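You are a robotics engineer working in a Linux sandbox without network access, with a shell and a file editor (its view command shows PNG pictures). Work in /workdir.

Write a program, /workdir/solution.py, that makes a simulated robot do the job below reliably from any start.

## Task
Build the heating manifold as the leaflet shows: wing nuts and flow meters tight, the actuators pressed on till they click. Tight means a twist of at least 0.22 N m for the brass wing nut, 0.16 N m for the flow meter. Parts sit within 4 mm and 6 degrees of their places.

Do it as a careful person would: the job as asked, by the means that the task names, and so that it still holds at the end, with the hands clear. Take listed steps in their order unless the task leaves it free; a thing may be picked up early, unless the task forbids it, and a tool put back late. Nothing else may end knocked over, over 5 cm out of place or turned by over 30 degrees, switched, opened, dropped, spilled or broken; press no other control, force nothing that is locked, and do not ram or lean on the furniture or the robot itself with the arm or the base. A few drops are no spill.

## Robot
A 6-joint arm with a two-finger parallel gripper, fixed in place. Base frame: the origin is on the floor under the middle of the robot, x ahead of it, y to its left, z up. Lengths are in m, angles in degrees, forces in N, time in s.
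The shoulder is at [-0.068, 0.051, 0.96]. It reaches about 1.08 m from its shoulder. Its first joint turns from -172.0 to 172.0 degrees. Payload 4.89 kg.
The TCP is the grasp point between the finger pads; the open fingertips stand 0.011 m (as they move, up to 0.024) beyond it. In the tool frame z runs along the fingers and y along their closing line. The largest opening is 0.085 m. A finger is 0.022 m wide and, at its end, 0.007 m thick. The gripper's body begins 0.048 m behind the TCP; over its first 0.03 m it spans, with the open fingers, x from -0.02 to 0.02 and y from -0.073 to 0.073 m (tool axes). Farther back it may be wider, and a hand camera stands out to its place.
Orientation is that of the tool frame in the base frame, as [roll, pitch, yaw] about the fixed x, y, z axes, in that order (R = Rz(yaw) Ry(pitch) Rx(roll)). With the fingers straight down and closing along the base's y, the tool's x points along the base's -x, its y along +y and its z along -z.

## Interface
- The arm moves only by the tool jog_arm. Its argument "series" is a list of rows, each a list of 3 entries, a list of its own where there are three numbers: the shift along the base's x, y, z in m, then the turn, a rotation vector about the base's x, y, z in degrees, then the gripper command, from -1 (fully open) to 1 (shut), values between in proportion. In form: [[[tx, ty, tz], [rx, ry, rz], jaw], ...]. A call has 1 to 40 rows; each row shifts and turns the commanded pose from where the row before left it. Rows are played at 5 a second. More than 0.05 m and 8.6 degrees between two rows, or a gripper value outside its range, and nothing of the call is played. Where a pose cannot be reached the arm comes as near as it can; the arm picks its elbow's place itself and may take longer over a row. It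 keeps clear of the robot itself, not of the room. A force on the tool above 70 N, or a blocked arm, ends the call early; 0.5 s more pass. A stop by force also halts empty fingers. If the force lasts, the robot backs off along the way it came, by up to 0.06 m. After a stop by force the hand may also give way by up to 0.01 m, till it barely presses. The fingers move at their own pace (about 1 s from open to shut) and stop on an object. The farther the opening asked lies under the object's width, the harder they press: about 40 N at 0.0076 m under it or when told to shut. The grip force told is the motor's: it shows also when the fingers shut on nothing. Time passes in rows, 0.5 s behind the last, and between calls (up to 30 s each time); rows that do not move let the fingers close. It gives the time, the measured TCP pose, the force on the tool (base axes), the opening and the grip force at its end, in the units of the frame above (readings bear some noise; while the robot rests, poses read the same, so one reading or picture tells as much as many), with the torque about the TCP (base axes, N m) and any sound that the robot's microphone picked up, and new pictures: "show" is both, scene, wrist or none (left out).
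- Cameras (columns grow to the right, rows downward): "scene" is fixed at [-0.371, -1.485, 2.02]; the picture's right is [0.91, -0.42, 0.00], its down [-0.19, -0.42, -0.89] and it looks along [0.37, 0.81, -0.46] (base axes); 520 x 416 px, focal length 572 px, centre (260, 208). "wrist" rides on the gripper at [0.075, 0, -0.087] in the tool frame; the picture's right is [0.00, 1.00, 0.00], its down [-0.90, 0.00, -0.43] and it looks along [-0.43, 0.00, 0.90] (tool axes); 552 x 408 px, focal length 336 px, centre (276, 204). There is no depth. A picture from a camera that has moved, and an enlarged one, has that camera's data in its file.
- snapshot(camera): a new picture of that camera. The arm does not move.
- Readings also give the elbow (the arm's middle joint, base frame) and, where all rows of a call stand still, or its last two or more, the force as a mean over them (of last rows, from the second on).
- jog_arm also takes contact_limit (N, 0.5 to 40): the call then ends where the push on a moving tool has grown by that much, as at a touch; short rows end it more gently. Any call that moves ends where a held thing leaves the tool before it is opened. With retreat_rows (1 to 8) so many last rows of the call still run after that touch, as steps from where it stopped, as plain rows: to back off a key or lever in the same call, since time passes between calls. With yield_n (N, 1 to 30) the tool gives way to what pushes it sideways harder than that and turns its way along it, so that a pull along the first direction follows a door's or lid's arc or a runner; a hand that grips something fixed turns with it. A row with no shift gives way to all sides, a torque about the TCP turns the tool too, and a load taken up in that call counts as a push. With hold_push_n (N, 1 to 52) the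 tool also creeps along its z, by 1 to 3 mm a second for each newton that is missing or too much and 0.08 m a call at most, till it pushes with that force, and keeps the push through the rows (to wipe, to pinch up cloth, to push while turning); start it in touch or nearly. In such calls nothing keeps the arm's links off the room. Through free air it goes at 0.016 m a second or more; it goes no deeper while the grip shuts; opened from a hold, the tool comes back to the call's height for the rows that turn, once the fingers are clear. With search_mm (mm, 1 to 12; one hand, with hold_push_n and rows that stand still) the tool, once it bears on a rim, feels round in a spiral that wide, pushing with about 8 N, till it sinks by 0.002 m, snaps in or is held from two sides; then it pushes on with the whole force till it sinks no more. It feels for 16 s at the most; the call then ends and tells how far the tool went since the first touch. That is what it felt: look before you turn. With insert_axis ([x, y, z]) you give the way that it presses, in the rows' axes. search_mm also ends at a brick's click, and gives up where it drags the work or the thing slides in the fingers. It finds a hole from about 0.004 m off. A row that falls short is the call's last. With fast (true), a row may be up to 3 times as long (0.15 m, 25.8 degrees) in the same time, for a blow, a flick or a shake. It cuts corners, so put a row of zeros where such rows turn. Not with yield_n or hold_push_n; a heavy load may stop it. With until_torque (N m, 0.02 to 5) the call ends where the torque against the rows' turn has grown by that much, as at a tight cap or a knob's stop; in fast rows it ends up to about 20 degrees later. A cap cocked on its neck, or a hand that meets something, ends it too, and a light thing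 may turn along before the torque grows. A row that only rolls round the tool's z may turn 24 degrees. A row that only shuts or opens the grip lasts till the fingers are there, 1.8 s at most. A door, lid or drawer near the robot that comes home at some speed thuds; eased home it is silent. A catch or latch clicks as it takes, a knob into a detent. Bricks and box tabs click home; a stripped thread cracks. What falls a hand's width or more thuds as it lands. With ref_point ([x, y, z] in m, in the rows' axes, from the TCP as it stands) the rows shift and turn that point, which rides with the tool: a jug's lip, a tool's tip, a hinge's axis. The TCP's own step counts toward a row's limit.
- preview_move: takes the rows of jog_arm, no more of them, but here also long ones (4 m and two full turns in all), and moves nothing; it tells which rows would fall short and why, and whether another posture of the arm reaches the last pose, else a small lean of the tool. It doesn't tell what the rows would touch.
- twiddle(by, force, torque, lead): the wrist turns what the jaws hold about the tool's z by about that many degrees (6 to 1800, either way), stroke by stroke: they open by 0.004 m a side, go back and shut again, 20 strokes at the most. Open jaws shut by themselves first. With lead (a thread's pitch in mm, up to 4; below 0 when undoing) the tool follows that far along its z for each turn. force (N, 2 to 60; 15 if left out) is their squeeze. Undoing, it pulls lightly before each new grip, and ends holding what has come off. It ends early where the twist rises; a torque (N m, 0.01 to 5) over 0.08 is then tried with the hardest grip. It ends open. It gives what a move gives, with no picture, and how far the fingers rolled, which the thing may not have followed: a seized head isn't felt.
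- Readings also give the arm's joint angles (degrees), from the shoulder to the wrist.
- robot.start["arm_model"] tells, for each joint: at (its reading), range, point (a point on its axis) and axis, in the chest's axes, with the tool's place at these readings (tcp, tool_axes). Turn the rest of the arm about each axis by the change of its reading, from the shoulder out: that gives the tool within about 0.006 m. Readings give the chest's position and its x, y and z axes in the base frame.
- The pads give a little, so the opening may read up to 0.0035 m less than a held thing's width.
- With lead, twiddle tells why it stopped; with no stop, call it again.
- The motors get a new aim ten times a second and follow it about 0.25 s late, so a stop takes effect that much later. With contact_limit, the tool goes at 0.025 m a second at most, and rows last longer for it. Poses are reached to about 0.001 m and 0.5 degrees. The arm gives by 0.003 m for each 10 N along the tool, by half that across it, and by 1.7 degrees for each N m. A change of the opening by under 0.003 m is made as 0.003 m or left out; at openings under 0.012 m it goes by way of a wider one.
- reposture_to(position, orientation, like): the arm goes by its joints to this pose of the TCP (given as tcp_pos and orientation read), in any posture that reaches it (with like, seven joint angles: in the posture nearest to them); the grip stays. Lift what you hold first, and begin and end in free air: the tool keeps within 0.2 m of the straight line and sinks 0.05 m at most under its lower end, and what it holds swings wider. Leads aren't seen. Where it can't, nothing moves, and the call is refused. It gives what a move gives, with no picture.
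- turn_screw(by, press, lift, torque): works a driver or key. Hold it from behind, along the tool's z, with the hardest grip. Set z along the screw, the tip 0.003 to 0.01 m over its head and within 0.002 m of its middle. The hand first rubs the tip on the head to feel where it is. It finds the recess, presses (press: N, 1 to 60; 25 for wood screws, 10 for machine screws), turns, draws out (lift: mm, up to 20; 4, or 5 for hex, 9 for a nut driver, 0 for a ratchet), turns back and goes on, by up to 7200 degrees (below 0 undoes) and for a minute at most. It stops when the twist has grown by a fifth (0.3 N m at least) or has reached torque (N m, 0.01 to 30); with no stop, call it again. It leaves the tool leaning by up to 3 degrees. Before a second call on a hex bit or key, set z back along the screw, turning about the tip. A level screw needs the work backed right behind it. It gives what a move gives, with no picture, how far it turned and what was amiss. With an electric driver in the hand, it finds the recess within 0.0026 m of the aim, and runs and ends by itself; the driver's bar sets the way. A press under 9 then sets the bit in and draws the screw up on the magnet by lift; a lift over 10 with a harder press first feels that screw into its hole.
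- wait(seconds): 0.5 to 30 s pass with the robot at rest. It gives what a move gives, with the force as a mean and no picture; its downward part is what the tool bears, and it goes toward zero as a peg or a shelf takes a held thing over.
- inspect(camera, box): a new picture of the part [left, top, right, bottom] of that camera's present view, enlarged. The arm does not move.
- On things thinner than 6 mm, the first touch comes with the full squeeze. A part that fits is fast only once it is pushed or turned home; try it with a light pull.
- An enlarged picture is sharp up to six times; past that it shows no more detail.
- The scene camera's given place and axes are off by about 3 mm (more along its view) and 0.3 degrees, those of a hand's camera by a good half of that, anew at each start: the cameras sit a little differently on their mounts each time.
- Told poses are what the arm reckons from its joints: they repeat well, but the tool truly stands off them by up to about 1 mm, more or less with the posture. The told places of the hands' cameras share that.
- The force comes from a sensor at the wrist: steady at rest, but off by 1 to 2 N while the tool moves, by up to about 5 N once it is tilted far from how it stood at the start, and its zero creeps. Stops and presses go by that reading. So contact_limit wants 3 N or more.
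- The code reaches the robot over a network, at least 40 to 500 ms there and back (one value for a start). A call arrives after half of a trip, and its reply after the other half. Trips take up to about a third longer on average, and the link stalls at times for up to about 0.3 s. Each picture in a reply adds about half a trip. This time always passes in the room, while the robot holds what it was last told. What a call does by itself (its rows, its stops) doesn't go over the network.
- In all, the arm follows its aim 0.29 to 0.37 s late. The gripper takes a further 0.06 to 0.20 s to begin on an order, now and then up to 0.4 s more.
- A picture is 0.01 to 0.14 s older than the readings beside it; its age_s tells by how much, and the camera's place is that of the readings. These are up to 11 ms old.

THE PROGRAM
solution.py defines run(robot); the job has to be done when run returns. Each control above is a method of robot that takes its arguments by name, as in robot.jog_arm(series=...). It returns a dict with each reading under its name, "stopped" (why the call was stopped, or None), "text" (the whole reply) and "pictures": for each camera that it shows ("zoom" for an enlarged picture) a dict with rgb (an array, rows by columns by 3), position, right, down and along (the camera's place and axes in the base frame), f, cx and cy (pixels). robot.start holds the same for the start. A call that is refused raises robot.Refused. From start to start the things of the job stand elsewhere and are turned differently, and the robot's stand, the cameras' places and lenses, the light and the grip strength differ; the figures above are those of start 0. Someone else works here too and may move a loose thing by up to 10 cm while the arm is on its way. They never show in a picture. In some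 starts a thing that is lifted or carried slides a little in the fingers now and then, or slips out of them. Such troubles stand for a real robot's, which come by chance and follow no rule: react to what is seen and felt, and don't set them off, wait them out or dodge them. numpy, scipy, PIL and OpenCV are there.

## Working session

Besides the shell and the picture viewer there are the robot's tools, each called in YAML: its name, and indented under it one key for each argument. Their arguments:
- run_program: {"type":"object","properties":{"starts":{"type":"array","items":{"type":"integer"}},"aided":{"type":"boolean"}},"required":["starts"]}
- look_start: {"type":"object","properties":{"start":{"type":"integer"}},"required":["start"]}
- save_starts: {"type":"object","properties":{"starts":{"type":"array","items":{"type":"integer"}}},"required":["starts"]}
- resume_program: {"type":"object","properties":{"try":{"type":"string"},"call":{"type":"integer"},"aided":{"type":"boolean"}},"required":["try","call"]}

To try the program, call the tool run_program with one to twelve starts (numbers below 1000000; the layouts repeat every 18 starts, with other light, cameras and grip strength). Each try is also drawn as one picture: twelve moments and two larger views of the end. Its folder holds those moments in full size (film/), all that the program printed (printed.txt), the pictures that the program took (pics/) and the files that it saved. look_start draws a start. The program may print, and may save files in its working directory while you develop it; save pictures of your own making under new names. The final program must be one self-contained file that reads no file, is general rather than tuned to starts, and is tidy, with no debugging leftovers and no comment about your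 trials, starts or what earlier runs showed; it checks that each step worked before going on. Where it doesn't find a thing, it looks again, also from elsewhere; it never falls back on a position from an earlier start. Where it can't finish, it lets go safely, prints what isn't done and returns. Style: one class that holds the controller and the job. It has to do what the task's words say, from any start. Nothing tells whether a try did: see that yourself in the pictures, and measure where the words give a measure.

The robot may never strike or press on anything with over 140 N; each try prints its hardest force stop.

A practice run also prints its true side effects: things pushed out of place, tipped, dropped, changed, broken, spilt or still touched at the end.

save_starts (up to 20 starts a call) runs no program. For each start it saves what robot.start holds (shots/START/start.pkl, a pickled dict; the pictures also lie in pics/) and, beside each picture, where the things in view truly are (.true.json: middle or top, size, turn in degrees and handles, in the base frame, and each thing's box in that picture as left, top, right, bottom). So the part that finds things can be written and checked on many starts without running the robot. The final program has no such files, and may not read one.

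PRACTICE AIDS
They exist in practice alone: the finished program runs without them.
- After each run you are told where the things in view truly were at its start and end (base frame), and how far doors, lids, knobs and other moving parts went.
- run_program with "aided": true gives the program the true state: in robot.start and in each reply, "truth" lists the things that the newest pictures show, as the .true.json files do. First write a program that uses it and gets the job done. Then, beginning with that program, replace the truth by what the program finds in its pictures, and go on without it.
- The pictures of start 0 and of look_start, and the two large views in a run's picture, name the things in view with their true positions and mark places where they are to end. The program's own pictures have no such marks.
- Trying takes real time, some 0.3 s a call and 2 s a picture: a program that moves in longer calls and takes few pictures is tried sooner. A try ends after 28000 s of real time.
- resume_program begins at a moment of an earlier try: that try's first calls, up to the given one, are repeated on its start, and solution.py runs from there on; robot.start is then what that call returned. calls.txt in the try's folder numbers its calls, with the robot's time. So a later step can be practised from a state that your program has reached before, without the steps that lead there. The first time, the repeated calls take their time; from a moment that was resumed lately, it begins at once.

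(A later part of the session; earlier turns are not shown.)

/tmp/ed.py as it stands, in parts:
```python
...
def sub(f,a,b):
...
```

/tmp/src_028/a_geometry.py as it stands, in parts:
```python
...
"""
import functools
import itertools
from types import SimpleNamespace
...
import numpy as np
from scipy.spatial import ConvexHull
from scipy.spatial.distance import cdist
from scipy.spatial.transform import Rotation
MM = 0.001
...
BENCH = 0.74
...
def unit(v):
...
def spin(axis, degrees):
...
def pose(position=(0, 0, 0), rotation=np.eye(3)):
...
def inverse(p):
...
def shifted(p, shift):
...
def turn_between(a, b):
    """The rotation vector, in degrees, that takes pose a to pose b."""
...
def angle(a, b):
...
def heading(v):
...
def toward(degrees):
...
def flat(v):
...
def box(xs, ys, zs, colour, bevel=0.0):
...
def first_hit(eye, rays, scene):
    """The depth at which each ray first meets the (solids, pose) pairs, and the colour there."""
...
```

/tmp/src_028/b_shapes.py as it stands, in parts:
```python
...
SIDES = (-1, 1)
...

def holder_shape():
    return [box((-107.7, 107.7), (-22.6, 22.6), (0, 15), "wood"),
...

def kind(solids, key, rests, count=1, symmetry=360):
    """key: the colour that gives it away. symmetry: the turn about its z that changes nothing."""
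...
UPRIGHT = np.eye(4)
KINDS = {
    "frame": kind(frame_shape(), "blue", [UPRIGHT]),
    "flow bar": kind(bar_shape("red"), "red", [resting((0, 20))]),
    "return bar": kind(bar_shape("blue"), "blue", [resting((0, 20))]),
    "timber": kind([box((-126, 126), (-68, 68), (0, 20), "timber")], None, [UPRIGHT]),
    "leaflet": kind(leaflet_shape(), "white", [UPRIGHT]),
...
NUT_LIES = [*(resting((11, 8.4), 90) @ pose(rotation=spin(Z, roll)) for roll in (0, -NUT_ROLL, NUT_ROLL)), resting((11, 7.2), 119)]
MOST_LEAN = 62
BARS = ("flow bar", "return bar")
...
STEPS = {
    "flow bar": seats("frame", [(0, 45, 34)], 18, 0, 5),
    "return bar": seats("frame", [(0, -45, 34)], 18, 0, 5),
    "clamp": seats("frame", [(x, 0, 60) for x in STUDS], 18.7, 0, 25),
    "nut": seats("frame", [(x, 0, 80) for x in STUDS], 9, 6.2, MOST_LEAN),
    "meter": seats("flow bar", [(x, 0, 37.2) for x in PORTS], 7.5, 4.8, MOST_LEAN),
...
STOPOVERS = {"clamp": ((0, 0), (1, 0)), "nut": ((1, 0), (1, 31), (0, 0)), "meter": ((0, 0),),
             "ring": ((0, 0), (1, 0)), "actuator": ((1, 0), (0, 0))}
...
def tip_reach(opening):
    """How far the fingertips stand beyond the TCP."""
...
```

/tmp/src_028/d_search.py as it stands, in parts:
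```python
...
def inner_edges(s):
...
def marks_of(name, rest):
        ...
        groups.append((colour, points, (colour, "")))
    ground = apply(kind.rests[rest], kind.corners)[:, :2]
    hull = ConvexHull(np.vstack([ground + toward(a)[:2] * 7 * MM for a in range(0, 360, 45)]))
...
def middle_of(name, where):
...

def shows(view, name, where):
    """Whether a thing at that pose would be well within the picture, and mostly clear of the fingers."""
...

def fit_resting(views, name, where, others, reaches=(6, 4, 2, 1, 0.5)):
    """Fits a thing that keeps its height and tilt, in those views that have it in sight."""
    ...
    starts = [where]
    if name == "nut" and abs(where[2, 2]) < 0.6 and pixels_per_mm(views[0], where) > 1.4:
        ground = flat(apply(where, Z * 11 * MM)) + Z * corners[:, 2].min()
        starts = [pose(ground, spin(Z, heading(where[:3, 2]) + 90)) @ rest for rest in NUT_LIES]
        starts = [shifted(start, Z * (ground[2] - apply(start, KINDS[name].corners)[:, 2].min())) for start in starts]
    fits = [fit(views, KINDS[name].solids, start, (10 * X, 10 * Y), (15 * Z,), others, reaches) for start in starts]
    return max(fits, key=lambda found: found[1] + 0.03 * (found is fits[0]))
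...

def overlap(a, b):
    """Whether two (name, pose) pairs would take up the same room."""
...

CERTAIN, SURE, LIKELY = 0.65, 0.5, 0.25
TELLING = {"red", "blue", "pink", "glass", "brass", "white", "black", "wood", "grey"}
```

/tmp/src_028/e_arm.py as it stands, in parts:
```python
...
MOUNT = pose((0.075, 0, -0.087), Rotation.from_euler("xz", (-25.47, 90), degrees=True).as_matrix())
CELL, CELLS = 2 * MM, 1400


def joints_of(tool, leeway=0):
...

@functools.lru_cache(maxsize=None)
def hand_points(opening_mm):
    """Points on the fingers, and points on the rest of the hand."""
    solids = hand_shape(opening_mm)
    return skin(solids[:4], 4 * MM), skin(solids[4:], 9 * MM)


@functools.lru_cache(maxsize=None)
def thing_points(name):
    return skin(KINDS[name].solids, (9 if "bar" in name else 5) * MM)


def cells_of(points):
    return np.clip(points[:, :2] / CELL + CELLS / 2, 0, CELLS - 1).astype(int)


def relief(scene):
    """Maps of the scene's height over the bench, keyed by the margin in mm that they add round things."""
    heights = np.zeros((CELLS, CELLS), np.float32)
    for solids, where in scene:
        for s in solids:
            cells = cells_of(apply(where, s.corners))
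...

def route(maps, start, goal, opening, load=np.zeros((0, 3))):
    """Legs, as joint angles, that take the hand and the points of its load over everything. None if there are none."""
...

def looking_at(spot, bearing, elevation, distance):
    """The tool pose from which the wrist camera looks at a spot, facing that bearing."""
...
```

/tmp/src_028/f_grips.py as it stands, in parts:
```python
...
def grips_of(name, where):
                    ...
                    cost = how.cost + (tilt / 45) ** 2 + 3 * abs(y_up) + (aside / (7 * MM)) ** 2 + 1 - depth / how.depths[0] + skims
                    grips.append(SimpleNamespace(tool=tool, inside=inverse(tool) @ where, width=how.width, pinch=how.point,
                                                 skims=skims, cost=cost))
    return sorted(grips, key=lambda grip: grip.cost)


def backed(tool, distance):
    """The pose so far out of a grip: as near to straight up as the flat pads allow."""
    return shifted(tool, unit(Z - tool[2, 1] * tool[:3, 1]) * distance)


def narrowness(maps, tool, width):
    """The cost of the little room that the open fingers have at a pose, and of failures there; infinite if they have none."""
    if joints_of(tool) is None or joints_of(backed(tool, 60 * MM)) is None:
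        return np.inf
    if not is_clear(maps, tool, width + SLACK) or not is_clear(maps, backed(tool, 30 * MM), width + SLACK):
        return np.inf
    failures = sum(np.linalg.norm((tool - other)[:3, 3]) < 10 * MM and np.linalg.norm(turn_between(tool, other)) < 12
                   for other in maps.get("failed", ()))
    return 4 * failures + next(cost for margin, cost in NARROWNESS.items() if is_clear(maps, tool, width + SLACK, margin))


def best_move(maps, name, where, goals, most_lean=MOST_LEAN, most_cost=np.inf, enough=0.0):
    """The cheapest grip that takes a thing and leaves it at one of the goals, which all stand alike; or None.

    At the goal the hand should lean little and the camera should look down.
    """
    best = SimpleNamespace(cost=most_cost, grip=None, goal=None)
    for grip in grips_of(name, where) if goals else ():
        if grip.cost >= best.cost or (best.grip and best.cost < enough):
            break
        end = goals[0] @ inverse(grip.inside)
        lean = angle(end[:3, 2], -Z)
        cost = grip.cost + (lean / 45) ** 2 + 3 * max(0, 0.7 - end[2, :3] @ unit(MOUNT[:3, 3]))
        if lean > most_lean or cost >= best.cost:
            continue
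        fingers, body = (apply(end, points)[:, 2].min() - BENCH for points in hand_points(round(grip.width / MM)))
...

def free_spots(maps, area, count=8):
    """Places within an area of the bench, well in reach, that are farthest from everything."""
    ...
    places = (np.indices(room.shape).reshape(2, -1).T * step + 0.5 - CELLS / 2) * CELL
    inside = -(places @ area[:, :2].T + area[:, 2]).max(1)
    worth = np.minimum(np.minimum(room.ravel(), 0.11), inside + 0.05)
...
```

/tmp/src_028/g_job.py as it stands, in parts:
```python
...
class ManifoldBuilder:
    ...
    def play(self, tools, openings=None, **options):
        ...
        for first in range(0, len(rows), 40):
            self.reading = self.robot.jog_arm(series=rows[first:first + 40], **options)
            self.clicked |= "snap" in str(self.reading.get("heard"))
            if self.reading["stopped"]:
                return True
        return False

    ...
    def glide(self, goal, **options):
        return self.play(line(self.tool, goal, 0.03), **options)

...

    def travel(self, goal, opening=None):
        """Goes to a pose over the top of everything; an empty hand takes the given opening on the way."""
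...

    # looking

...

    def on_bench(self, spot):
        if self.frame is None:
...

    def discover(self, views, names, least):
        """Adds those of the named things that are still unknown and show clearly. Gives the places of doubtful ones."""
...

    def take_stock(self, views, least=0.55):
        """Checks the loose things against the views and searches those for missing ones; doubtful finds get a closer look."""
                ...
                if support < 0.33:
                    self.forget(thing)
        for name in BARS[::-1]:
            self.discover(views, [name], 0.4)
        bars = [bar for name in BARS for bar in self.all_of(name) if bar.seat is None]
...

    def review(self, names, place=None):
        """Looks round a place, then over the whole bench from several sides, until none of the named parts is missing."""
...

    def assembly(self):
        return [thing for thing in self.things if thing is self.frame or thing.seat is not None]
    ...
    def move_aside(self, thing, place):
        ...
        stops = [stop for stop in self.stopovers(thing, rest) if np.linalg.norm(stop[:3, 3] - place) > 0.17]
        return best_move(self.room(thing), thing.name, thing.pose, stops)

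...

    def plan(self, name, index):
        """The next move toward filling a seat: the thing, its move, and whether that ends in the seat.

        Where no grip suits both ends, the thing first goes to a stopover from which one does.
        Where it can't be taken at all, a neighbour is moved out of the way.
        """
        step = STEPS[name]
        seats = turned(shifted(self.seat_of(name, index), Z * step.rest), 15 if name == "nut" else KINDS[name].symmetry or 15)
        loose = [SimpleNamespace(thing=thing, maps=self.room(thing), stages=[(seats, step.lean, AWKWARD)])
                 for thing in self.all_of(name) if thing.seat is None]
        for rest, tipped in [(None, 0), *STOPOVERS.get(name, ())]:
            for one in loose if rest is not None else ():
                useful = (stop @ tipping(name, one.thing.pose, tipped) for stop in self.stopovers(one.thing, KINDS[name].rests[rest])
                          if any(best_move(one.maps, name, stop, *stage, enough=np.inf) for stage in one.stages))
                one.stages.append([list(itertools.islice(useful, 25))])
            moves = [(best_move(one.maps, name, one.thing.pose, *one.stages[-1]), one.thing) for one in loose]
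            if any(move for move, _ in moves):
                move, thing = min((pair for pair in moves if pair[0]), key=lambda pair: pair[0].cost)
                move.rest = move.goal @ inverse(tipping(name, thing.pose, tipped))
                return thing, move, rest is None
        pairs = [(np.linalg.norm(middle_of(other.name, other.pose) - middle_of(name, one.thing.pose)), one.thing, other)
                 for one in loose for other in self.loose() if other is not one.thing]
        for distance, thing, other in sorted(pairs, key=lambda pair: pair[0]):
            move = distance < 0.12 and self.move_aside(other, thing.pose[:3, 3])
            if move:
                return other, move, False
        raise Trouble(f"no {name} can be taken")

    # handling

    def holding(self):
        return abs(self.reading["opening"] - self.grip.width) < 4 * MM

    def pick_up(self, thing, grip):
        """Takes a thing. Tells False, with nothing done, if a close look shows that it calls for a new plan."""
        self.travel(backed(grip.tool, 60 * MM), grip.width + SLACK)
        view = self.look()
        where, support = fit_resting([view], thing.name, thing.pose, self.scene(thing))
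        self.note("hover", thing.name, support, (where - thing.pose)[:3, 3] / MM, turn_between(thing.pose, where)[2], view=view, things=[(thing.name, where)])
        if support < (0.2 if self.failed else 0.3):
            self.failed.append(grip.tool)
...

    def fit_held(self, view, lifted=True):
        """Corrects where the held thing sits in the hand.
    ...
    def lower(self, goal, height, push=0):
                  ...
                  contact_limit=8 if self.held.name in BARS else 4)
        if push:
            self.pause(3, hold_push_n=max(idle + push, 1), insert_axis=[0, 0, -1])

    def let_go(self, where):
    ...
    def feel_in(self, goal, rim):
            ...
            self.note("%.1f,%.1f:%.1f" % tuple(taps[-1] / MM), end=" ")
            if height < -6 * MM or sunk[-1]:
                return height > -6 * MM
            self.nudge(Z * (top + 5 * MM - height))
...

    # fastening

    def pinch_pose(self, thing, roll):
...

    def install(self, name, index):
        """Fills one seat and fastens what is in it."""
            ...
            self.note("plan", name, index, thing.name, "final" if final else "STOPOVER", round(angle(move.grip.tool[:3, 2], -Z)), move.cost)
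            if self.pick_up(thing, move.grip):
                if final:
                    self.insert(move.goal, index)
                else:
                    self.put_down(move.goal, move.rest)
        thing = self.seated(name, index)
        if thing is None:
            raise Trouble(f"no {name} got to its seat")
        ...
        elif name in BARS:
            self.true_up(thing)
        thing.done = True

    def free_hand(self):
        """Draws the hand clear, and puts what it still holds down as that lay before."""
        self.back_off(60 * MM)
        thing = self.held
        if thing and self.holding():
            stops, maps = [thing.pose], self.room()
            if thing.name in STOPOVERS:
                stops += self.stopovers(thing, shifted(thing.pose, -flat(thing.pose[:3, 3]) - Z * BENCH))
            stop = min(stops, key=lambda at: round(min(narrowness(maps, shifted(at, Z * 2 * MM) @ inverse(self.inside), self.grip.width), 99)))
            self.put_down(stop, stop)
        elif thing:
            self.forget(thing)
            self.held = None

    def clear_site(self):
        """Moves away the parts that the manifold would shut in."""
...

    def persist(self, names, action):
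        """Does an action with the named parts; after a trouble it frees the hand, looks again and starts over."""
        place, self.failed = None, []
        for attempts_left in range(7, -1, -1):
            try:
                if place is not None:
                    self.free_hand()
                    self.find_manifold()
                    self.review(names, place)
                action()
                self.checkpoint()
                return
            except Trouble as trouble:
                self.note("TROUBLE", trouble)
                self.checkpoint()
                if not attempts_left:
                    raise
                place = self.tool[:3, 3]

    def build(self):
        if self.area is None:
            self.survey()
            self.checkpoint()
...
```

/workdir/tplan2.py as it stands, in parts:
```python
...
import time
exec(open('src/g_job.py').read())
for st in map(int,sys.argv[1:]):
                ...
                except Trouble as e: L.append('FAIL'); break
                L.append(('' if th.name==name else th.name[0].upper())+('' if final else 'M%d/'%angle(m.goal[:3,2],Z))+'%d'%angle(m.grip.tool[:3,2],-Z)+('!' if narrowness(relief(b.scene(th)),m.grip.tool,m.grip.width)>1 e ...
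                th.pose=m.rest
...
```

```bash
cd /workdir && cat > /tmp/e1.py <<'E'
import sys; sys.path.insert(0,'/tmp')
from ed import *
sub('a_geometry.py','from scipy.spatial import ConvexHull\n','from scipy.ndimage import maximum_filter1d\nfrom scipy.sparse.csgraph import shortest_path\nfrom scipy.spatial import ConvexHull\n')
sub('b_shapes.py','''def holder_shape():''','''def timber_shape():
    return [box((-104.6, 104.6), (-8.2, 8.2), (0, 5.5), "wood"),
            *(box((104.6 * k, 125.6 * k), (-67.5, 67.5), (0, 20), "wood") for k in SIDES)]


def holder_shape():''')
sub('b_shapes.py','kind([box((-126, 126), (-68, 68), (0, 20), "timber")], None, [UPRIGHT])','kind(timber_shape(), "wood", [UPRIGHT], symmetry=180)')
sub('b_shapes.py','''def kind(solids''','''def grounded(name, where):
    """How a thing rests if it keeps the tilt that it has at a pose."""
    return pose(-Z * (KINDS[name].corners @ where[2, :3]).min(), where[:3, :3])


def kind(solids''')
between('e_arm.py','def route(maps','def looking_at','''def passable(maps, tools, opening, load, margin):
    return all(is_clear(maps, tool, opening, margin, 10) and above(maps[margin], apply(tool, load)) for tool in tools)


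def route(maps, start, goal, opening, load=np.zeros((0, 3))):
    """Poses that take the hand and the points of its load over everything. None if there are none."""
    def free(legs, margin):
        return passable(maps, (tool for a, b in legs for tool in swing(a, b, 0.012, 4.0)), opening, load, margin)

    def lifted(tool, height):
        rise = max(0.0, BENCH + height - apply(tool, outer)[:, 2].min())
        for inward in np.arange(0, 0.3, 0.01):
            joints = joints_of(shifted(tool, Z * rise - unit(flat(tool[:3, 3] - SHOULDER)) * inward))
            if joints is not None:
                return joints
        return joints_of(tool, 10)

    outer = np.vstack([*hand_points(round(opening / MM)), load])
    first, last, stride = joints_of(start, 10), joints_of(goal), CARRYING if len(load) else 0.045
    if first is None or last is None:
        return None
    if np.abs(first - last).max() < 12 and free([(first, last)], 4):
        return [*swing(first, last, stride), goal]
    for margin in (8, 2):
        for height in (0.07, 0.11, 0.16, 0.22, 0.3):
            stops = [first, lifted(start, height), lifted(goal, height), last]
            legs = list(zip(stops, stops[1:]))
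            if free(legs[1:2], 16) and free(legs[::2], margin):
                return [tool for a, b in legs if np.abs(a - b).max() > 0.01 for tool in (*swing(a, b, stride), arm_at(b)[0])]
    return None


def detour(maps, start, goal, places):
    """The corners of a way, through some of the places, that passes over as few things as it can."""
    nodes = flat(np.vstack([start, goal, places]))
    steps = nodes[:, None, None] + (nodes - nodes[:, None])[:, :, None] * np.linspace(0, 1, 24)[:, None]
    over = (maps[16][tuple(cells_of(steps.reshape(-1, 3)).T)] > 2 * MM).reshape(steps.shape[:3]).mean(2)
    before = shortest_path(cdist(nodes, nodes) * (1 + 4 * over) + 0.03, indices=0, return_predecessors=True)[1]
    way = [1]
    while way[0]:
        way.insert(0, before[way[0]])
    return nodes[way]


def low_route(maps, start, goal, opening, load, places):
    """Poses that carry a load just over the bench and what stands on it, by way of some places. None if there are none."""
    first, last, middle = joints_of(start, 10), joints_of(goal), load.mean(0)
    if first is None or last is None:
        return None
    ends = np.array([apply(start, middle), apply(goal, middle)])
    corners = detour(maps, *ends, places)
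    run = np.r_[0, np.cumsum(np.linalg.norm(np.diff(corners, axis=0), axis=1) + 1e-6)]
    shares = np.linspace(0, 1, max(int(run[-1] / CARRYING) + 1, len(swing(first, last, np.inf, 7.0))) + 1)
    track = np.transpose([np.interp(shares * run[-1], run, column) for column in corners.T])
    tools = [arm_at(first + (last - first) * share)[0] for share in shares]
    tools = [shifted(tool, place - apply(tool, middle)) for tool, place in zip(tools, track)]
    outer = np.vstack([*hand_points(round(opening / MM)), load])
    heights = np.array([(BENCH + np.maximum(maps[16][tuple(cells_of(points).T)] + 5 * MM, LOW) - points[:, 2]).max()
                        for points in (apply(tool, outer) for tool in tools)])
    heights = maximum_filter1d(heights, 3)
    heights[[0, -1]] = np.maximum(heights[[0, -1]], ends[:, 2])
    heights = (heights - CARRYING * np.abs(shares - shares[:, None]) * (len(shares) - 1)).max(1)
    tools = [shifted(tool, Z * height) for tool, height in zip(tools, heights)]
    rise, descent = line(start, tools[0], CARRYING), line(tools[-1], goal, CARRYING)
    clear = passable(maps, rise + descent, opening, load, 2) and passable(maps, tools, opening, load, 8)
    return rise + tools[1:] + descent + [goal] if clear and all(joints_of(tool, 3) is not None for tool in tools) else None


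''')
sub('e_arm.py','CELL, CELLS = 2 * MM, 1400\n','''CELL, CELLS = 2 * MM, 1400
CARRYING, LOW = 20 * MM, 35 * MM  # a load's way for each row, and its height over the bare bench
''')
E
python3 /tmp/e1.py && cat > /tmp/e2.py <<'E'
import sys; sys.path.insert(0,'/tmp')
from ed import *
between('d_search.py','def shows(view','def fit_resting','''def sighting(view, name, where, others):
    """The share of a thing at that pose that would be in sight, and how well the picture shows its colours there."""
    eye, points = view.pose[:3, 3], apply(where, np.vstack(list(colour_marks(name).values())))
    rays, pixels = unit(points - eye), project(view, points)
    depth, colours = first_hit(eye, rays, [(KINDS[name].solids, where)])
    seen = in_picture(view, pixels, 8) & (depth <= first_hit(eye, rays, [*view.hand, *others])[0])
    shown = sample(view.maps[KINDS[name].key], pixels[None])[0][seen & (colours == KINDS[name].key)]
    return seen.mean(), (shown.sum() + 2) / (len(shown) + 2)


''')
between('d_search.py','@functools.lru_cache(maxsize=None)\ndef marks_of','    ground = apply(kind.rests[rest]','''@functools.lru_cache(maxsize=None)
def colour_marks(name):
    """Points a little inside a thing's outline, for each of its telling colours."""
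    solids, random, marks = KINDS[name].solids, np.random.default_rng(0), {}
    for colour in sorted({s.colour for s in solids} & TELLING):
        edges = np.vstack([inner_edges(s) for s in solids if s.colour == colour])
        lengths = np.linalg.norm(edges[:, 1] - edges[:, 0], axis=1)
        picked = edges[random.choice(len(edges), 48, p=lengths / lengths.sum())]
        marks[colour] = picked[:, 0] + (picked[:, 1] - picked[:, 0]) * random.random((48, 1))
    return marks


@functools.lru_cache(maxsize=None)
def marks_of(name, rest):
    """Points that show a resting thing's colours and, last, points round it that show the bare bench.

    Each group also tells which of its points are in sight, by the camera's elevation and bearing.
    """
    kind = KINDS[name]
    groups = [(colour, apply(kind.rests[rest], points), (colour, "")) for colour, points in colour_marks(name).items()]
''')
sub('d_search.py','''    if name == "nut" and abs(where[2, 2]) < 0.6 and pixels_per_mm(views[0], where) > 1.4:
        ground = flat(apply(where, Z * 11 * MM)) + Z * corners[:, 2].min()
        starts = [pose(ground, spin(Z, heading(where[:3, 2]) + 90)) @ rest for rest in NUT_LIES]
        starts = [shifted(start, Z * (ground[2] - apply(start, KINDS[name].corners)[:, 2].min())) for start in starts]
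''','''    if name == "nut" and abs(where[2, 2]) < 0.6 and is_down(name, where) and pixels_per_mm(views[0], where) > 1.4:
        ground = flat(apply(where, Z * 11 * MM)) + Z * BENCH
        starts = [pose(ground, spin(Z, heading(where[:3, 2]) + 90)) @ rest for rest in NUT_LIES]
        starts = [pose(flat(start[:3, 3]) + Z * BENCH) @ grounded(name, start) for start in starts]
''')
sub('d_search.py','''def fit_resting(''','''def is_down(name, where):
    """Whether a thing at that pose lies on the bench itself."""
    return where[2, 3] - grounded(name, where)[2, 3] < BENCH + 2.5 * MM


def fit_resting(''')
between('d_search.py','CERTAIN, SURE, LIKELY',None,'''def foresee(view, known):
    """Notes in a view how far off the known things are, and where their colours can't be taken for a part's."""
    pixels = np.stack(np.meshgrid(*(np.arange(1, size, 2) for size in view.size)), -1)
    depth, colours = first_hit(view.pose[:3, 3], rays_of(view, pixels.reshape(-1, 2)), [*view.hand, *known])
    depth, colours = (np.kron(image.reshape(pixels.shape[:2]), np.ones((2, 2), bool)) for image in (np.minimum(depth, 9), np.unique(colours, return_inverse=True)[1]))
''')
between('d_search.py','def foresee',None,'''def foresee(view, known):
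    """Notes in a view how far off the known things are, and where their colours can't be taken for a part's."""
    def whole(values):
        return cv2.resize(np.float32(values).reshape(pixels.shape[:2]), view.size.tolist(), interpolation=cv2.INTER_NEAREST)

    pixels = np.stack(np.meshgrid(*(np.arange(1, size, 2) for size in view.size)), -1)
    depth, colours = first_hit(view.pose[:3, 3], rays_of(view, pixels.reshape(-1, 2)), [*view.hand, *known])
    view.depth = whole(np.minimum(depth, 9))
    view.telling = {colour: cv2.erode(np.pad(whole(~np.isin(colours, ("hand", colour, *alike)))[1:-1, 1:-1], 1), np.ones((5, 5)))
                    for colour, alike in ALIKE.items()}


def votes(views, colour, points):
    """The share of the views in which each row of points shows a colour that the known things don't account for."""
    shown = visible = 0
    for view in views:
        pixels = project(view, points)
        seen = sample(view.telling[colour], pixels)
        seen *= np.linalg.norm(points - view.pose[:3, 3], axis=-1) < sample(view.depth, pixels) + 3 * MM
        shown, visible = shown + (seen * sample(view.maps[colour], pixels)).mean(1), visible + seen.mean(1)
    return shown / (visible + 0.5)


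def stray_poses(views, name, within):
    """Tries a thing in all manner of tilts and heights on patches of its key colour, and narrows down on the best."""
    kind, random = KINDS[name], np.random.default_rng(0)
    marks = {colour: points[:24] for colour, points in colour_marks(name).items() if colour in ALIKE}
    seeds = []
    for view in views:
        pixels = np.argwhere(cv2.medianBlur(view.maps[kind.key] * view.telling[kind.key], 3) > 0.5)[:, ::-1] + 0.5
        if len(pixels) > 12:
            seeds.append(on_level(view, random.choice(pixels, 6000), BENCH + random.uniform(3, 130, (6000, 1)) * MM))
    seeds = np.array([seed for some in seeds for seed in some[within(some)]][:30000]).reshape(-1, 3)
    seeds = seeds[votes(views, kind.key, seeds[:, None]) > 0.55] if len(seeds) else seeds
    if len(seeds) < 5:
        return []
    turns = Rotation.random(9000, random_state=0)
    middle, size = middle_of(name, UPRIGHT), np.abs(kind.corners).max()
    places = random.choice(seeds, 9000) - turns.apply(random.choice(marks[kind.key], 9000) - middle)
    spread = 1.0
    for rivals in (24, 18, 14, 10, 8, 6, 5):
        axes = turns.as_matrix()
        shares = {colour: votes(views, colour, places[:, None] + (points - middle) @ axes.transpose(0, 2, 1))
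                  for colour, points in marks.items()}
        scores = (2 * shares[kind.key] + np.mean(list(shares.values()), axis=0)) / 3
        lowest = places[:, 2] + (axes[:, 2] @ (kind.corners - middle).T).min(1)
        scores -= 20 * np.maximum(BENCH - lowest, 0)
        best = []
        while len(best) < rivals and scores.max() > 0.15:
            k = np.argmax(scores)
            best.append((scores[k], k))
            alike = (axes[:, :, 2] @ axes[k, :, 2] > 0.85) & (np.abs(axes[:, :, 0] @ axes[k, :, 0]) >= 0.85 * (kind.symmetry > 0))
            scores[alike & (np.linalg.norm(places - places[k], axis=1) < 12 * MM)] = -1
        if not best:
            return []
        found = [(score, pose(places[k], axes[k]) @ pose(-middle)) for score, k in best]
        picks = np.repeat([k for _, k in best], 80)
        noise = random.normal(size=(2, len(picks), 3)) * spread * (np.arange(len(picks)) % 80 > 0)[:, None]
        places, turns = places[picks] + noise[0] * 4 * MM, Rotation.from_rotvec(noise[1] * min(0.35, 12 * MM / size)) * turns[picks]
        spread *= 0.7
    return found


def search_strays(views, name, known, within):
    """Looks for a thing that may lie in any way, also on or among others. Gives the best (score, pose)."""
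    best = (0, None)
    for view in views:
        foresee(view, known)
    for match, where in stray_poses(views, name, within):
        where, support = fit(views, KINDS[name].solids, where, 4 * np.eye(3), 12 * np.eye(3), known,
                             (5, 3, 2, 1.5, 1, 0.5), middle_of(name, UPRIGHT))
        if not any(pierces(name, where, *other) for other in known):
            best = max(best, (np.sqrt(support * match), where), key=lambda option: option[0])
    return best


CERTAIN, SURE, LIKELY = 0.65, 0.5, 0.25
TELLING = {"red", "blue", "pink", "glass", "brass", "white", "black", "wood", "grey"}
ALIKE = {"red": ("pink",), "pink": ("red",), "blue": (), "brass": ("wood",), "white": ("light", "paper"),
         "black": ("dark", "bore", "steel")}
''')
between('d_search.py','def overlap(a, b)','@functools.lru_cache(maxsize=None)\ndef inner_points','''def pierces(name, where, solids, at):
    """Whether a thing at a pose would reach well into the solids that stand at another."""
    points = apply(inverse(at) @ where, inner_points(name))
    return any(np.any(np.all(points @ s.planes[:, :3].T + s.planes[:, 3] < 0, axis=1)) for s in solids)


def overlap(a, b):
    """Whether two (name, pose) pairs would take up the same room."""
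    return any(pierces(*one, KINDS[other[0]].solids, other[1]) for one, other in ((a, b), (b, a)))


''')
E
python3 /tmp/e2.py; export OMP_NUM_THREADS=1 OPENBLAS_NUM_THREADS=1; cat > tstray.py <<'E'
from tih2 import *
import time
NAMES={'manifold frame':'frame','flow bar':'flow bar','return bar':'return bar','bar clamp':'clamp','lock ring':'ring','brass wing nut':'nut','flow meter':'meter','valve actuator':'actuator'}
run,name=sys.argv[1:3]; V=[load(f'runs/{run}/v{int(n):03d}.pkl') for n in sys.argv[3:]]
F=V[0].scene[0][1]
known=[(KINDS[n].solids,p) for n,p,s in V[-1].scene]
t=time.time(); s,w=search_strays(V,name,known,lambda p:np.linalg.norm(flat(p-F[:3,3]),axis=-1)<.5)
print(round(s,2),'%.1fs'%(time.time()-t), w is not None and (middle_of(name,w),round(angle(w[:3,2],Z))))
print({(tuple(q['centre']),q.get('tilt')) for v in V for q in v.truth if NAMES.get(q['name'])==name})
if w is not None: stack([draw(v,[(KINDS[name].solids,w)],1,known) for v in V],3,'stray')
E
timeout 200 python3 tstray.py 026_start14 meter 340 342 344; for n in nut ring actuator clamp; do timeout 200 python3 tstray.py 026_start14 $n 340 342 344; done
```

```text
0.55 0.3s (array([0.6725, 0.4388, 0.7754]), 158)
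{((0.671, 0.43, 0.779), 180), ((0.525, 0.737, 0.752), 98)}
0.58 0.3s (array([0.6681, 0.4314, 0.8002]), 81)
{((0.708, 0.381, 0.83), 0), ((0.516, 0.571, 0.83), 0)}
0 0.2s False
{((0.487, 0.843, 0.747), 0), ((0.439, 0.62, 0.747), 0), ((0.37, 0.659, 0.747), 0)}
0 0.3s False
{((0.875, 0.386, 0.761), 90), ((0.811, 0.114, 0.761), 90), ((0.858, 0.275, 0.761), 90), ((0.955, 0.413, 0.761), 90)}
0.42 0.3s (array([0.443 , 0.2367, 0.8167]), 110)
{((0.708, 0.38, 0.809), 0), ((0.516, 0.569, 0.809), 0)}
```

```bash
cd /workdir && cat > /tmp/e3.py <<'E'
import sys; sys.path.insert(0,'/tmp')
from ed import *
# grips
sub('f_grips.py','''                    grips.append(SimpleNamespace(tool=tool, inside=inverse(tool) @ where, width=how.width, pinch=how.point,
                                                 skims=skims, cost=cost))
    return sorted(grips, key=lambda grip: grip.cost)
''','''                    grips.append(SimpleNamespace(tool=tool, inside=inverse(tool) @ where, width=how.width, pinch=how.point,
                                                 skims=skims, rough=False, cost=cost))
    return sorted(grips, key=lambda grip: grip.cost)


def rough_grips(name, where):
    """Grips that only get hold of a thing somehow, those that pinch it most squarely first."""
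    points = apply(where, skin(KINDS[name].solids, 2.5 * MM))
    centre, grips = points.mean(0), []
    for bearing, lean in itertools.product(range(0, 360, 10), (0, -15, 15, -30, 30)):
        y = toward(bearing)
        axes = spin(y, lean) @ np.c_[np.cross(y, -Z), y, -Z]
        local = (points - centre) @ axes
        for aside, depth in itertools.product(np.arange(-25, 26, 5) * MM, np.arange(-21, 13, 3) * MM):
            inward = np.minimum(11 * MM - np.abs(local[:, 0] - aside), depth - local[:, 2])
            pinched = local[inward > 2.5 * MM]
            if len(pinched) < 12:
                continue
            a, b = (pinched[k * pinched[:, 1] > (k * pinched[:, 1]).max() - 1 * MM].mean(0) for k in SIDES)
            width, slant = np.ptp(local[inward > -2 * MM, 1]), angle(b - a + 1e-9, Y)
            taper = width - np.ptp(pinched[:, 1])
            if 8 * MM < width < WIDE_OPEN - SLACK and slant < 30 and taper < 2.5 * MM:
                tool = pose(centre + axes @ (aside, (a + b)[1] / 2, depth - tip_reach(width)), axes)
                cost = (lean / 45) ** 2 + slant / 15 + (taper + np.hypot(aside, depth - 6 * MM) / 12) / MM
                grips.append(SimpleNamespace(tool=tool, inside=inverse(tool) @ where, width=width, skims=False, rough=True,
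                                             pinch=apply(inverse(where), centre + axes @ (a + b) / 2), cost=cost))
    return sorted(grips, key=lambda grip: grip.cost)


def way_out(maps, tool, opening, load):
    """The nearest pose, a little up and aside, from which a load can be lifted straight."""
    poses = (shifted(tool, toward(bearing) * distance + Z * 4 * MM)
             for distance in np.arange(0, 40, 3) * MM for bearing in range(0, 360, 30))
    return next((out for out in poses if passable(maps, [out], opening, load, 2)), shifted(tool, Z * 4 * MM))
''')
sub('f_grips.py','''def best_move(maps, name, where, goals, most_lean=MOST_LEAN, most_cost=np.inf, enough=0.0):
    """The cheapest grip that takes a thing and leaves it at one of the goals, which all stand alike; or None.
''','''def best_move(maps, grips, goals, most_lean=MOST_LEAN, most_cost=np.inf, enough=0.0):
    """The cheapest of the grips that takes a thing and leaves it at one of the goals, which all stand alike; or None.
''')
sub('f_grips.py','for grip in grips_of(name, where) if goals else ():','for grip in grips if goals else ():')
sub('f_grips.py','''def free_spots(maps''','''def depth_in(area, places):
    """How far the places lie inside a convex area."""
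    return -(places[:, :2] @ area[:, :2].T + area[:, 2]).max(1)


def waypoints(area, start, goal):
    """Places well inside an area that lie about as far from the robot as two others."""
    places = (start + goal) / 2 + np.array([(x, y, 0) for x, y in itertools.product(np.arange(-0.4, 0.41, 0.05), repeat=2)])
    ends, reach = np.linalg.norm(flat([start, goal] - SHOULDER), axis=1), np.linalg.norm(flat(places - SHOULDER), axis=1)
    return places[(depth_in(area, places) > 0.04) & (reach > min(ends.min(), 0.45)) & (reach < max(ends.max(), 0.88))]


def free_spots(maps''')
sub('f_grips.py','inside = -(places @ area[:, :2].T + area[:, 2]).max(1)','inside = depth_in(area, places)')
# search: resting prior
sub('d_search.py','def stray_poses(views, name, within):','def stray_poses(views, name, heights, within):')
sub('d_search.py','''    seeds = np.array([seed for some in seeds for seed in some[within(some)]][:30000]).reshape(-1, 3)
    seeds = seeds[votes(views, kind.key, seeds[:, None]) > 0.55] if len(seeds) else seeds
    if len(seeds) < 5:
''','''    seeds = np.vstack([np.zeros((0, 3)), *(some[within(some) & (votes(views, kind.key, some[:, None]) > 0.55)] for some in seeds)])
    if len(seeds) < 5:
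''')
sub('d_search.py','''        lowest = places[:, 2] + (axes[:, 2] @ (kind.corners - middle).T).min(1)
        scores -= 20 * np.maximum(BENCH - lowest, 0)
''','''        corners = places[:, None] + (kind.corners[::3] - middle) @ axes.transpose(0, 2, 1)
        levels = corners[..., 2] - BENCH
        gap = (levels - heights[tuple(cells_of(corners.reshape(-1, 3)).T)].reshape(levels.shape)).min(1)
        scores -= 20 * (np.maximum(gap - 1 * MM, 0) + np.maximum(-levels.min(1), 0))
''')
sub('d_search.py','for match, where in stray_poses(views, name, within):','for match, where in stray_poses(views, name, relief(known)[2], within):')
# job
g='g_job.py'
sub(g,'''            self.reading = self.robot.jog_arm(series=rows[first:first + 40], **options)
''','''            try:
                self.reading = self.robot.jog_arm(series=rows[first:first + 40], **options)
            except self.robot.Refused as refusal:
                raise Trouble(f"a move was refused: {refusal}") from None
''')
sub(g,'return self.play(line(self.tool, goal, 0.03), **options)','return self.play(line(self.tool, goal, CARRYING if self.held else 0.03), **options)')
between(g,'    def travel(self','    # looking','''    def way_to(self, goal, opening):
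        """Poses that lead to a goal. A load goes low, and round things where it can; an empty hand goes over them."""
        maps = relief(self.scene())
        if not self.held:
            return route(maps, self.tool, goal, opening)
        load = apply(self.inside, thing_points(self.held.name))
        ends = [apply(tool, load.mean(0)) for tool in (self.tool, goal)]
        places = waypoints(self.area, *ends)
        ways = (low_route(maps, self.tool, goal, self.grip.width, load, some) for some in (places, places[:0])
                if np.linalg.norm(flat(ends[1] - ends[0])) > 30 * MM)
        return next(filter(None, ways), None) or route(maps, self.tool, goal, self.grip.width, load)

    def travel(self, goal, opening=0.0):
        """Goes to a pose, clear of everything, and takes the given opening on the way."""
        way = self.way_to(goal, opening)
        if way is None and self.tool[2, 3] < BENCH + 0.2:
            self.back_off()
            way = self.way_to(goal, opening)
        if way is None:
            raise Trouble("there is no clear way")
        self.opening = opening
        if self.play(way):
            raise Trouble(f"the arm {self.reading['stopped']}")

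''')
between(g,'    def on_bench(self','    def discover','''    def on_bench(self, spots):
        if self.frame is None:
            return np.linalg.norm(flat(spots), axis=-1) < 1.3
        offsets = spots - self.spot(0, 0.07)
        return (np.abs(offsets @ toward(self.ahead - 90)) < 0.7) & (np.abs(offsets @ toward(self.ahead)) < 0.43)

''')
between(g,'    def take_stock(self','        for name in BARS[::-1]:','''    def round_views(self, place):
        return [self.look_at(place, self.ahead + turn, elevation, 0.29) for turn, elevation in ((-80, 64), (0, 50), (0, 84), (80, 64))]

    def take_stock(self, views, least=0.55):
        """Checks the loose things against the views and searches those for missing ones; doubtful finds get a closer look."""
        for thing in (thing for thing in self.things if thing.name in STEPS and thing.seat is None):
            others = self.scene(thing)
            near = [view for view in best_views(views, middle_of(thing.name, thing.pose))
                    if sighting(view, thing.name, thing.pose, others)[0] > 0.8][:3]
            if near:
                thing.pose, support = fit_resting(near, thing.name, thing.pose, others)
                likeness = max(sighting(view, thing.name, thing.pose, others)[1] for view in near)
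                self.note("stock", thing.name, support, likeness, end=" | ")
                if support < 0.33 or likeness < 0.5:
                    self.forget(thing)
''')
between(g,'    def review(self','    def assembly','''    def find_strays(self, views, names):
        """Searches the views for missing parts that lie in odd ways or places, and looks at each from all round."""
        for name in self.missing(names):
            score, where = search_strays(views, name, self.scene(), self.on_bench)
            self.note("stray?", name, score, where is not None and middle_of(name, where) / MM)
            if score > LIKELY and self.missing([name]):
                place = middle_of(name, where)
                close = self.round_views(place)
                self.take_stock(close)
                if self.missing([name]):
                    score, where = search_strays(close, name, self.scene(), lambda spots: np.linalg.norm(spots - place, axis=-1) < 0.12)
                    if score > 0.45:
                        self.note("STRAY", name, score, round(angle(where[:3, 2], Z)), apply(inverse(self.frame.pose), middle_of(name, where)) / MM, view=close[2], things=[(name, where)])
                        self.add(name, where)

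    def review(self, names, place=None):
        """Looks round a place and the manifold, then over the whole bench, until none of the named parts is missing."""
        if place is not None:
            self.take_stock(self.close_views(place))
        searches = [(self.round_views, [spot], 0.55) for spot in (place, self.spot(0, 0)) if place is not None]
        searches += [(self.sweep, how, least) for *how, least in ((0.05, 0, 0.52), (-0.05, 40, 0.48), (0, -40, 0.42))]
        for pictures, how, least in searches:
            if self.missing(names):
                views = pictures(*how)
                self.take_stock(views, least)
                self.find_strays(views, names)

''')
sub(g,'return best_move(self.room(thing), thing.name, thing.pose, stops)','return best_move(self.room(thing), grips_of(thing.name, thing.pose), stops)')
between(g,'    def plan(self','    # handling','''    def plan(self, name, index):
        """The next move toward filling a seat: the thing, its move, and whether that ends in the seat.

        A part that has fallen on to other things comes first. Where no grip suits both ends,
        the part first goes to a stopover from which one does.
        """
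        step = STEPS[name]
        seats = turned(shifted(self.seat_of(name, index), Z * step.rest), 15 if name == "nut" else KINDS[name].symmetry or 15)
        things = [thing for thing in self.all_of(name) if thing.seat is None]
        things = [thing for thing in things if not is_down(name, thing.pose)] or things
        loose = [SimpleNamespace(thing=thing, maps=self.room(thing), grips=grips_of(name, thing.pose),
                                 stages=[(seats, step.lean, AWKWARD)]) for thing in things]
        for rest, tipped in [(None, 0), *STOPOVERS.get(name, ())]:
            for one in loose if rest is not None else ():
                useful = (stop @ tipping(name, one.thing.pose, tipped) for stop in self.stopovers(one.thing, KINDS[name].rests[rest])
                          if any(best_move(one.maps, grips_of(name, stop), *stage, enough=np.inf) for stage in one.stages))
                one.stages.append([list(itertools.islice(useful, 25))])
            moves = [(best_move(one.maps, one.grips, *one.stages[-1]), one.thing) for one in loose]
            if any(move for move, _ in moves):
                move, thing = min((pair for pair in moves if pair[0]), key=lambda pair: pair[0].cost)
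                move.rest = move.goal @ inverse(tipping(name, thing.pose, tipped))
                return thing, move, rest is None
        return *self.plan_room(name, things), False

    def plan_room(self, name, things):
        """A thing and its move that make room round one of some parts: a neighbour goes away, or the part itself."""
        pairs = [(np.linalg.norm(middle_of(other.name, other.pose) - middle_of(name, thing.pose)), thing, other)
                 for thing in things for other in self.loose() if other is not thing and is_down(name, thing.pose)]
        for distance, thing, other in sorted(pairs, key=lambda pair: pair[0]):
            move = distance < 0.12 and self.move_aside(other, thing.pose[:3, 3])
            if move:
                return other, move
        for thing in things if name in STOPOVERS else ():
            stops = self.stopovers(thing, grounded(name, thing.pose))
            move = best_move(self.room(thing), rough_grips(name, thing.pose), stops)
            if move:
                return thing, move
        raise Trouble(f"no {name} can be taken")

''')
between(g,'    def pick_up(self','    def fit_held','''    def lose(self, thing, why):
        """The trouble of a thing that is not as it was thought to be, and has to be found anew."""
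        self.forget(thing)
        return Trouble(why)

    def pick_up(self, thing, grip):
        """Takes a thing. Tells False, with nothing done, if a close look shows that it calls for a new plan."""
        self.failed.append(grip.tool)
        self.travel(backed(grip.tool, 60 * MM), grip.width + SLACK)
        view, others = self.look(), self.scene(thing)
        where, support = fit_resting([view], thing.name, thing.pose, others)
        in_sight, likeness = sighting(view, thing.name, where, others)
        self.note("hover", thing.name, support, in_sight, likeness, (where - thing.pose)[:3, 3] / MM, turn_between(thing.pose, where)[2], view=view, things=[(thing.name, where)])
        if support < (0.2 if len(self.failed) > 1 else 0.3) or likeness < 0.45:
            if in_sight > 0.5 or is_down(thing.name, thing.pose):
                raise self.lose(thing, f"the {thing.name} is not where it was")
            where = thing.pose
        tool, thing.pose = where @ inverse(thing.pose) @ grip.tool, where
        if np.linalg.norm(tool[:3, 3] - grip.tool[:3, 3]) > 4 * MM or np.linalg.norm(turn_between(grip.tool, tool)) > 10:
            self.failed.pop()
            return False
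        self.glide(shifted(tool, -Z * 5 * MM * grip.skims), contact_limit=4 if grip.skims else 6)
        if np.linalg.norm(tool[:3, 3] - self.tool[:3, 3]) > (4 if grip.skims else 3) * MM:
            raise self.lose(thing, f"the fingers met something by the {thing.name}")
        if grip.skims:
            self.nudge(Z * 0.8 * MM)
        self.grip, self.opening = grip, 0.0
        view = self.look()
        if grip.rough and self.reading["opening"] > 4 * MM:
            grip.width = self.reading["opening"]
        if not self.holding():
            self.set_fingers(grip.width + SLACK)
            raise self.lose(thing, f"the fingers missed the {thing.name}")
        miss = inverse(self.tool) @ tool
        self.held, self.downward = thing, -self.tool[2, :3]
        self.inside = self.sighted = pose(miss[:3, 3] * (1, 0, 1), spin(Y, turn_between(np.eye(4), miss)[1])) @ grip.inside
        self.fit_held(view, lifted=False)
        self.lift()
        self.failed.pop()
        return True

    def lift(self):
        """Raises the thing just taken. One that lay on or among others is first drawn free, by feel."""
        thing = self.held
        if thing.name in STOPOVERS and (self.grip.rough or not is_down(thing.name, thing.pose)):
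            out = way_out(relief(self.scene()), self.tool, self.grip.width, apply(self.inside, thing_points(thing.name)))
            if self.play(line(self.tool, out, 10 * MM) + line(out, shifted(out, Z * 30 * MM), 10 * MM), contact_limit=15):
                self.let_go(thing.pose)
                raise self.lose(thing, f"the {thing.name} is caught")
        else:
            self.back_off(LOW)
        self.height_over(thing.pose)

''')
sub(g,'''        if push:
            self.pause(3, hold_push_n=max(idle + push, 1), insert_axis=[0, 0, -1])
''','''        for rows in (3, 10, 10, 10, 10) if push else ():
            before = self.height_over(goal)
            self.pause(rows, hold_push_n=max(idle + push + rows / 3 - 1, 1), insert_axis=[0, 0, -1])
            if self.height_over(goal) > before - 2 * MM or self.height_over(goal) < 1.5 * MM:
                break
''')
sub(g,'''            if height < -6 * MM or sunk[-1]:
''','''            if height > rim + 7 * MM:
                raise Trouble(f"the {self.held.name} stands on something")
            if height < -6 * MM or sunk[-1]:
''')
sub(g,'''            self.forget(thing)
            raise Trouble(f"the {thing.name} is not in its seat")
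''','''            raise self.lose(thing, f"the {thing.name} is not in its seat")
''')
sub(g,'''    # fastening
''','''    def confirm(self, thing):
        """Checks, from just over it, that a part has stayed in its seat."""
        view = self.look()
        in_sight, likeness = sighting(view, thing.name, thing.pose, self.scene(thing))
        self.note("confirm", thing.name, in_sight, likeness, fit_resting([view], thing.name, thing.pose, self.scene(thing), (2, 1, 0.5))[1], view=view, things=[(thing.name, thing.pose)])
        if in_sight > 0.5 and likeness < 0.25:
            raise self.lose(thing, f"the {thing.name} is not in its seat")

    # fastening
''')
between(g,'    def install(self','        thing = self.seated(name, index)\n        if thing is None','''    def shift(self, thing, move):
        """Moves a loose part to another place on the bench."""
        if self.pick_up(thing, move.grip):
            self.put_down(move.goal, move.rest)
            if move.grip.rough:
                self.forget(thing)
                self.review([thing.name], move.goal[:3, 3])

    def install(self, name, index):
        """Fills one seat and fastens what is in it."""
        for _ in range(8):
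            if self.seated(name, index):
                break
            thing, move, final = self.plan(name, index)
            self.note("plan", name, index, thing.name, "final" if final else "ROUGH" if move.grip.rough else "STOPOVER", round(angle(move.grip.tool[:3, 2], -Z)), move.cost)
            if not final:
                self.shift(thing, move)
            elif self.pick_up(thing, move.grip):
                self.insert(move.goal, index)
''')
sub(g,'''            self.true_up(thing)
''','''            self.true_up(thing)
        else:
            self.confirm(thing)
''')
between(g,'    def free_hand(self','    def clear_site','''    def free_hand(self):
        """Draws the hand clear, and puts what it still holds down as that lay before."""
        thing = self.held
        self.back_off(LOW if thing else 60 * MM)
        if thing and self.holding():
            stops, maps = [thing.pose] * (thing.name in BARS or is_down(thing.name, thing.pose)), self.room()
            if thing.name in STOPOVERS:
                stops += self.stopovers(thing, grounded(thing.name, thing.pose))
            stop = min(stops, key=lambda at: round(min(narrowness(maps, shifted(at, Z * 2 * MM) @ inverse(self.inside), self.grip.width), 99)))
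            self.put_down(stop, stop)
        self.forget(thing)
        self.held = None

''')
sub(g,'''            if self.pick_up(thing, move.grip):
                self.put_down(move.goal, move.rest)

    def persist''','''            self.shift(thing, move)

    def persist''')
between(g,'    def persist(self','    def build','''    def persist(self, names, action):
        """Does an action with the named parts; after a trouble it frees the hand, looks again and starts over."""
        patience, troubled, self.failed = 10, False, []
        while True:
            try:
                if troubled:
                    self.free_hand()
                    place = flat(self.tool[:3, 3]) + Z * (BENCH + 20 * MM)
                    self.find_manifold()
                    self.review(names, place)
                action()
                self.checkpoint()
                return
            except Trouble as trouble:
                self.note("TROUBLE", trouble)
                self.checkpoint()
                patience -= 1 if any(not thing.done for name in names for thing in self.all_of(name)) else 3
                troubled = True
                if patience <= 0:
                    raise

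''')
between(g,'    def build(self',None,'''    def open_seats(self):
        return [(name, index) for name, step in STEPS.items() for index in range(len(step.places))
                if not (self.seated(name, index) and self.seated(name, index).done)]

    def build(self):
        if self.area is None:
            self.survey()
            self.checkpoint()
            self.persist(STEPS, self.clear_site)
        for name, index in self.open_seats():
            self.persist([name], functools.partial(self.install, name, index))
        self.inspect()

    def inspect(self):
        """Takes the hand well away, and tells of any part that does not show in its seat."""
        views = [self.look_at(self.spot(0, 0) + Z * 0.06, self.ahead + turn, 70, 0.4) for turn in (-40, 40)]
        for thing in self.assembly():
            sights = [sighting(view, thing.name, thing.pose, self.scene(thing)) for view in views]
            self.note("end", thing.name, np.array(sights).ravel(), end=" | ")
            if all(in_sight > 0.5 and likeness < 0.25 for in_sight, likeness in sights):
                print(f"The {thing.name} does not show in its seat.")

    def give_up(self, trouble):
        """Lets go of what the hand holds, takes the hand away and tells what is left."""
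        for retreat in (self.free_hand, self.free_hand, lambda: self.back_off(0.15)):
            with contextlib.suppress(Trouble):
                retreat()
        print(f"Stopped: {trouble}. Not done:", ", ".join(f"{name} {index + 1}" for name, index in self.open_seats()))
''')
sub('a_geometry.py','import functools\n','import contextlib\nimport functools\n')
E
python3 /tmp/e3.py && cat > src/z_run.py <<'E'


def run(robot):
    builder = ManifoldBuilder(robot)
    try:
        builder.build()
    except Trouble as trouble:
        builder.give_up(trouble)
E
sed -i 's/narrowness(relief(b.scene(th))/narrowness(relief(b.scene(th))/' tplan2.py; grep -n "travel(" src/g_job.py
```

```text
96:    def travel(self, goal, opening=0.0):
132:                self.travel(tool, WIDE_OPEN)
408:        self.travel(backed(grip.tool, 60 * MM), grip.width + SLACK)
485:        self.travel(shifted(goal, Z * height) @ inverse(self.inside))
593:        self.travel(shifted(lined_up(), Z * 60 * MM), THREADS[thing.name].width + SLACK)
675:            self.travel(from_above(cap + Z * 25 * MM, now), 0.0)
```

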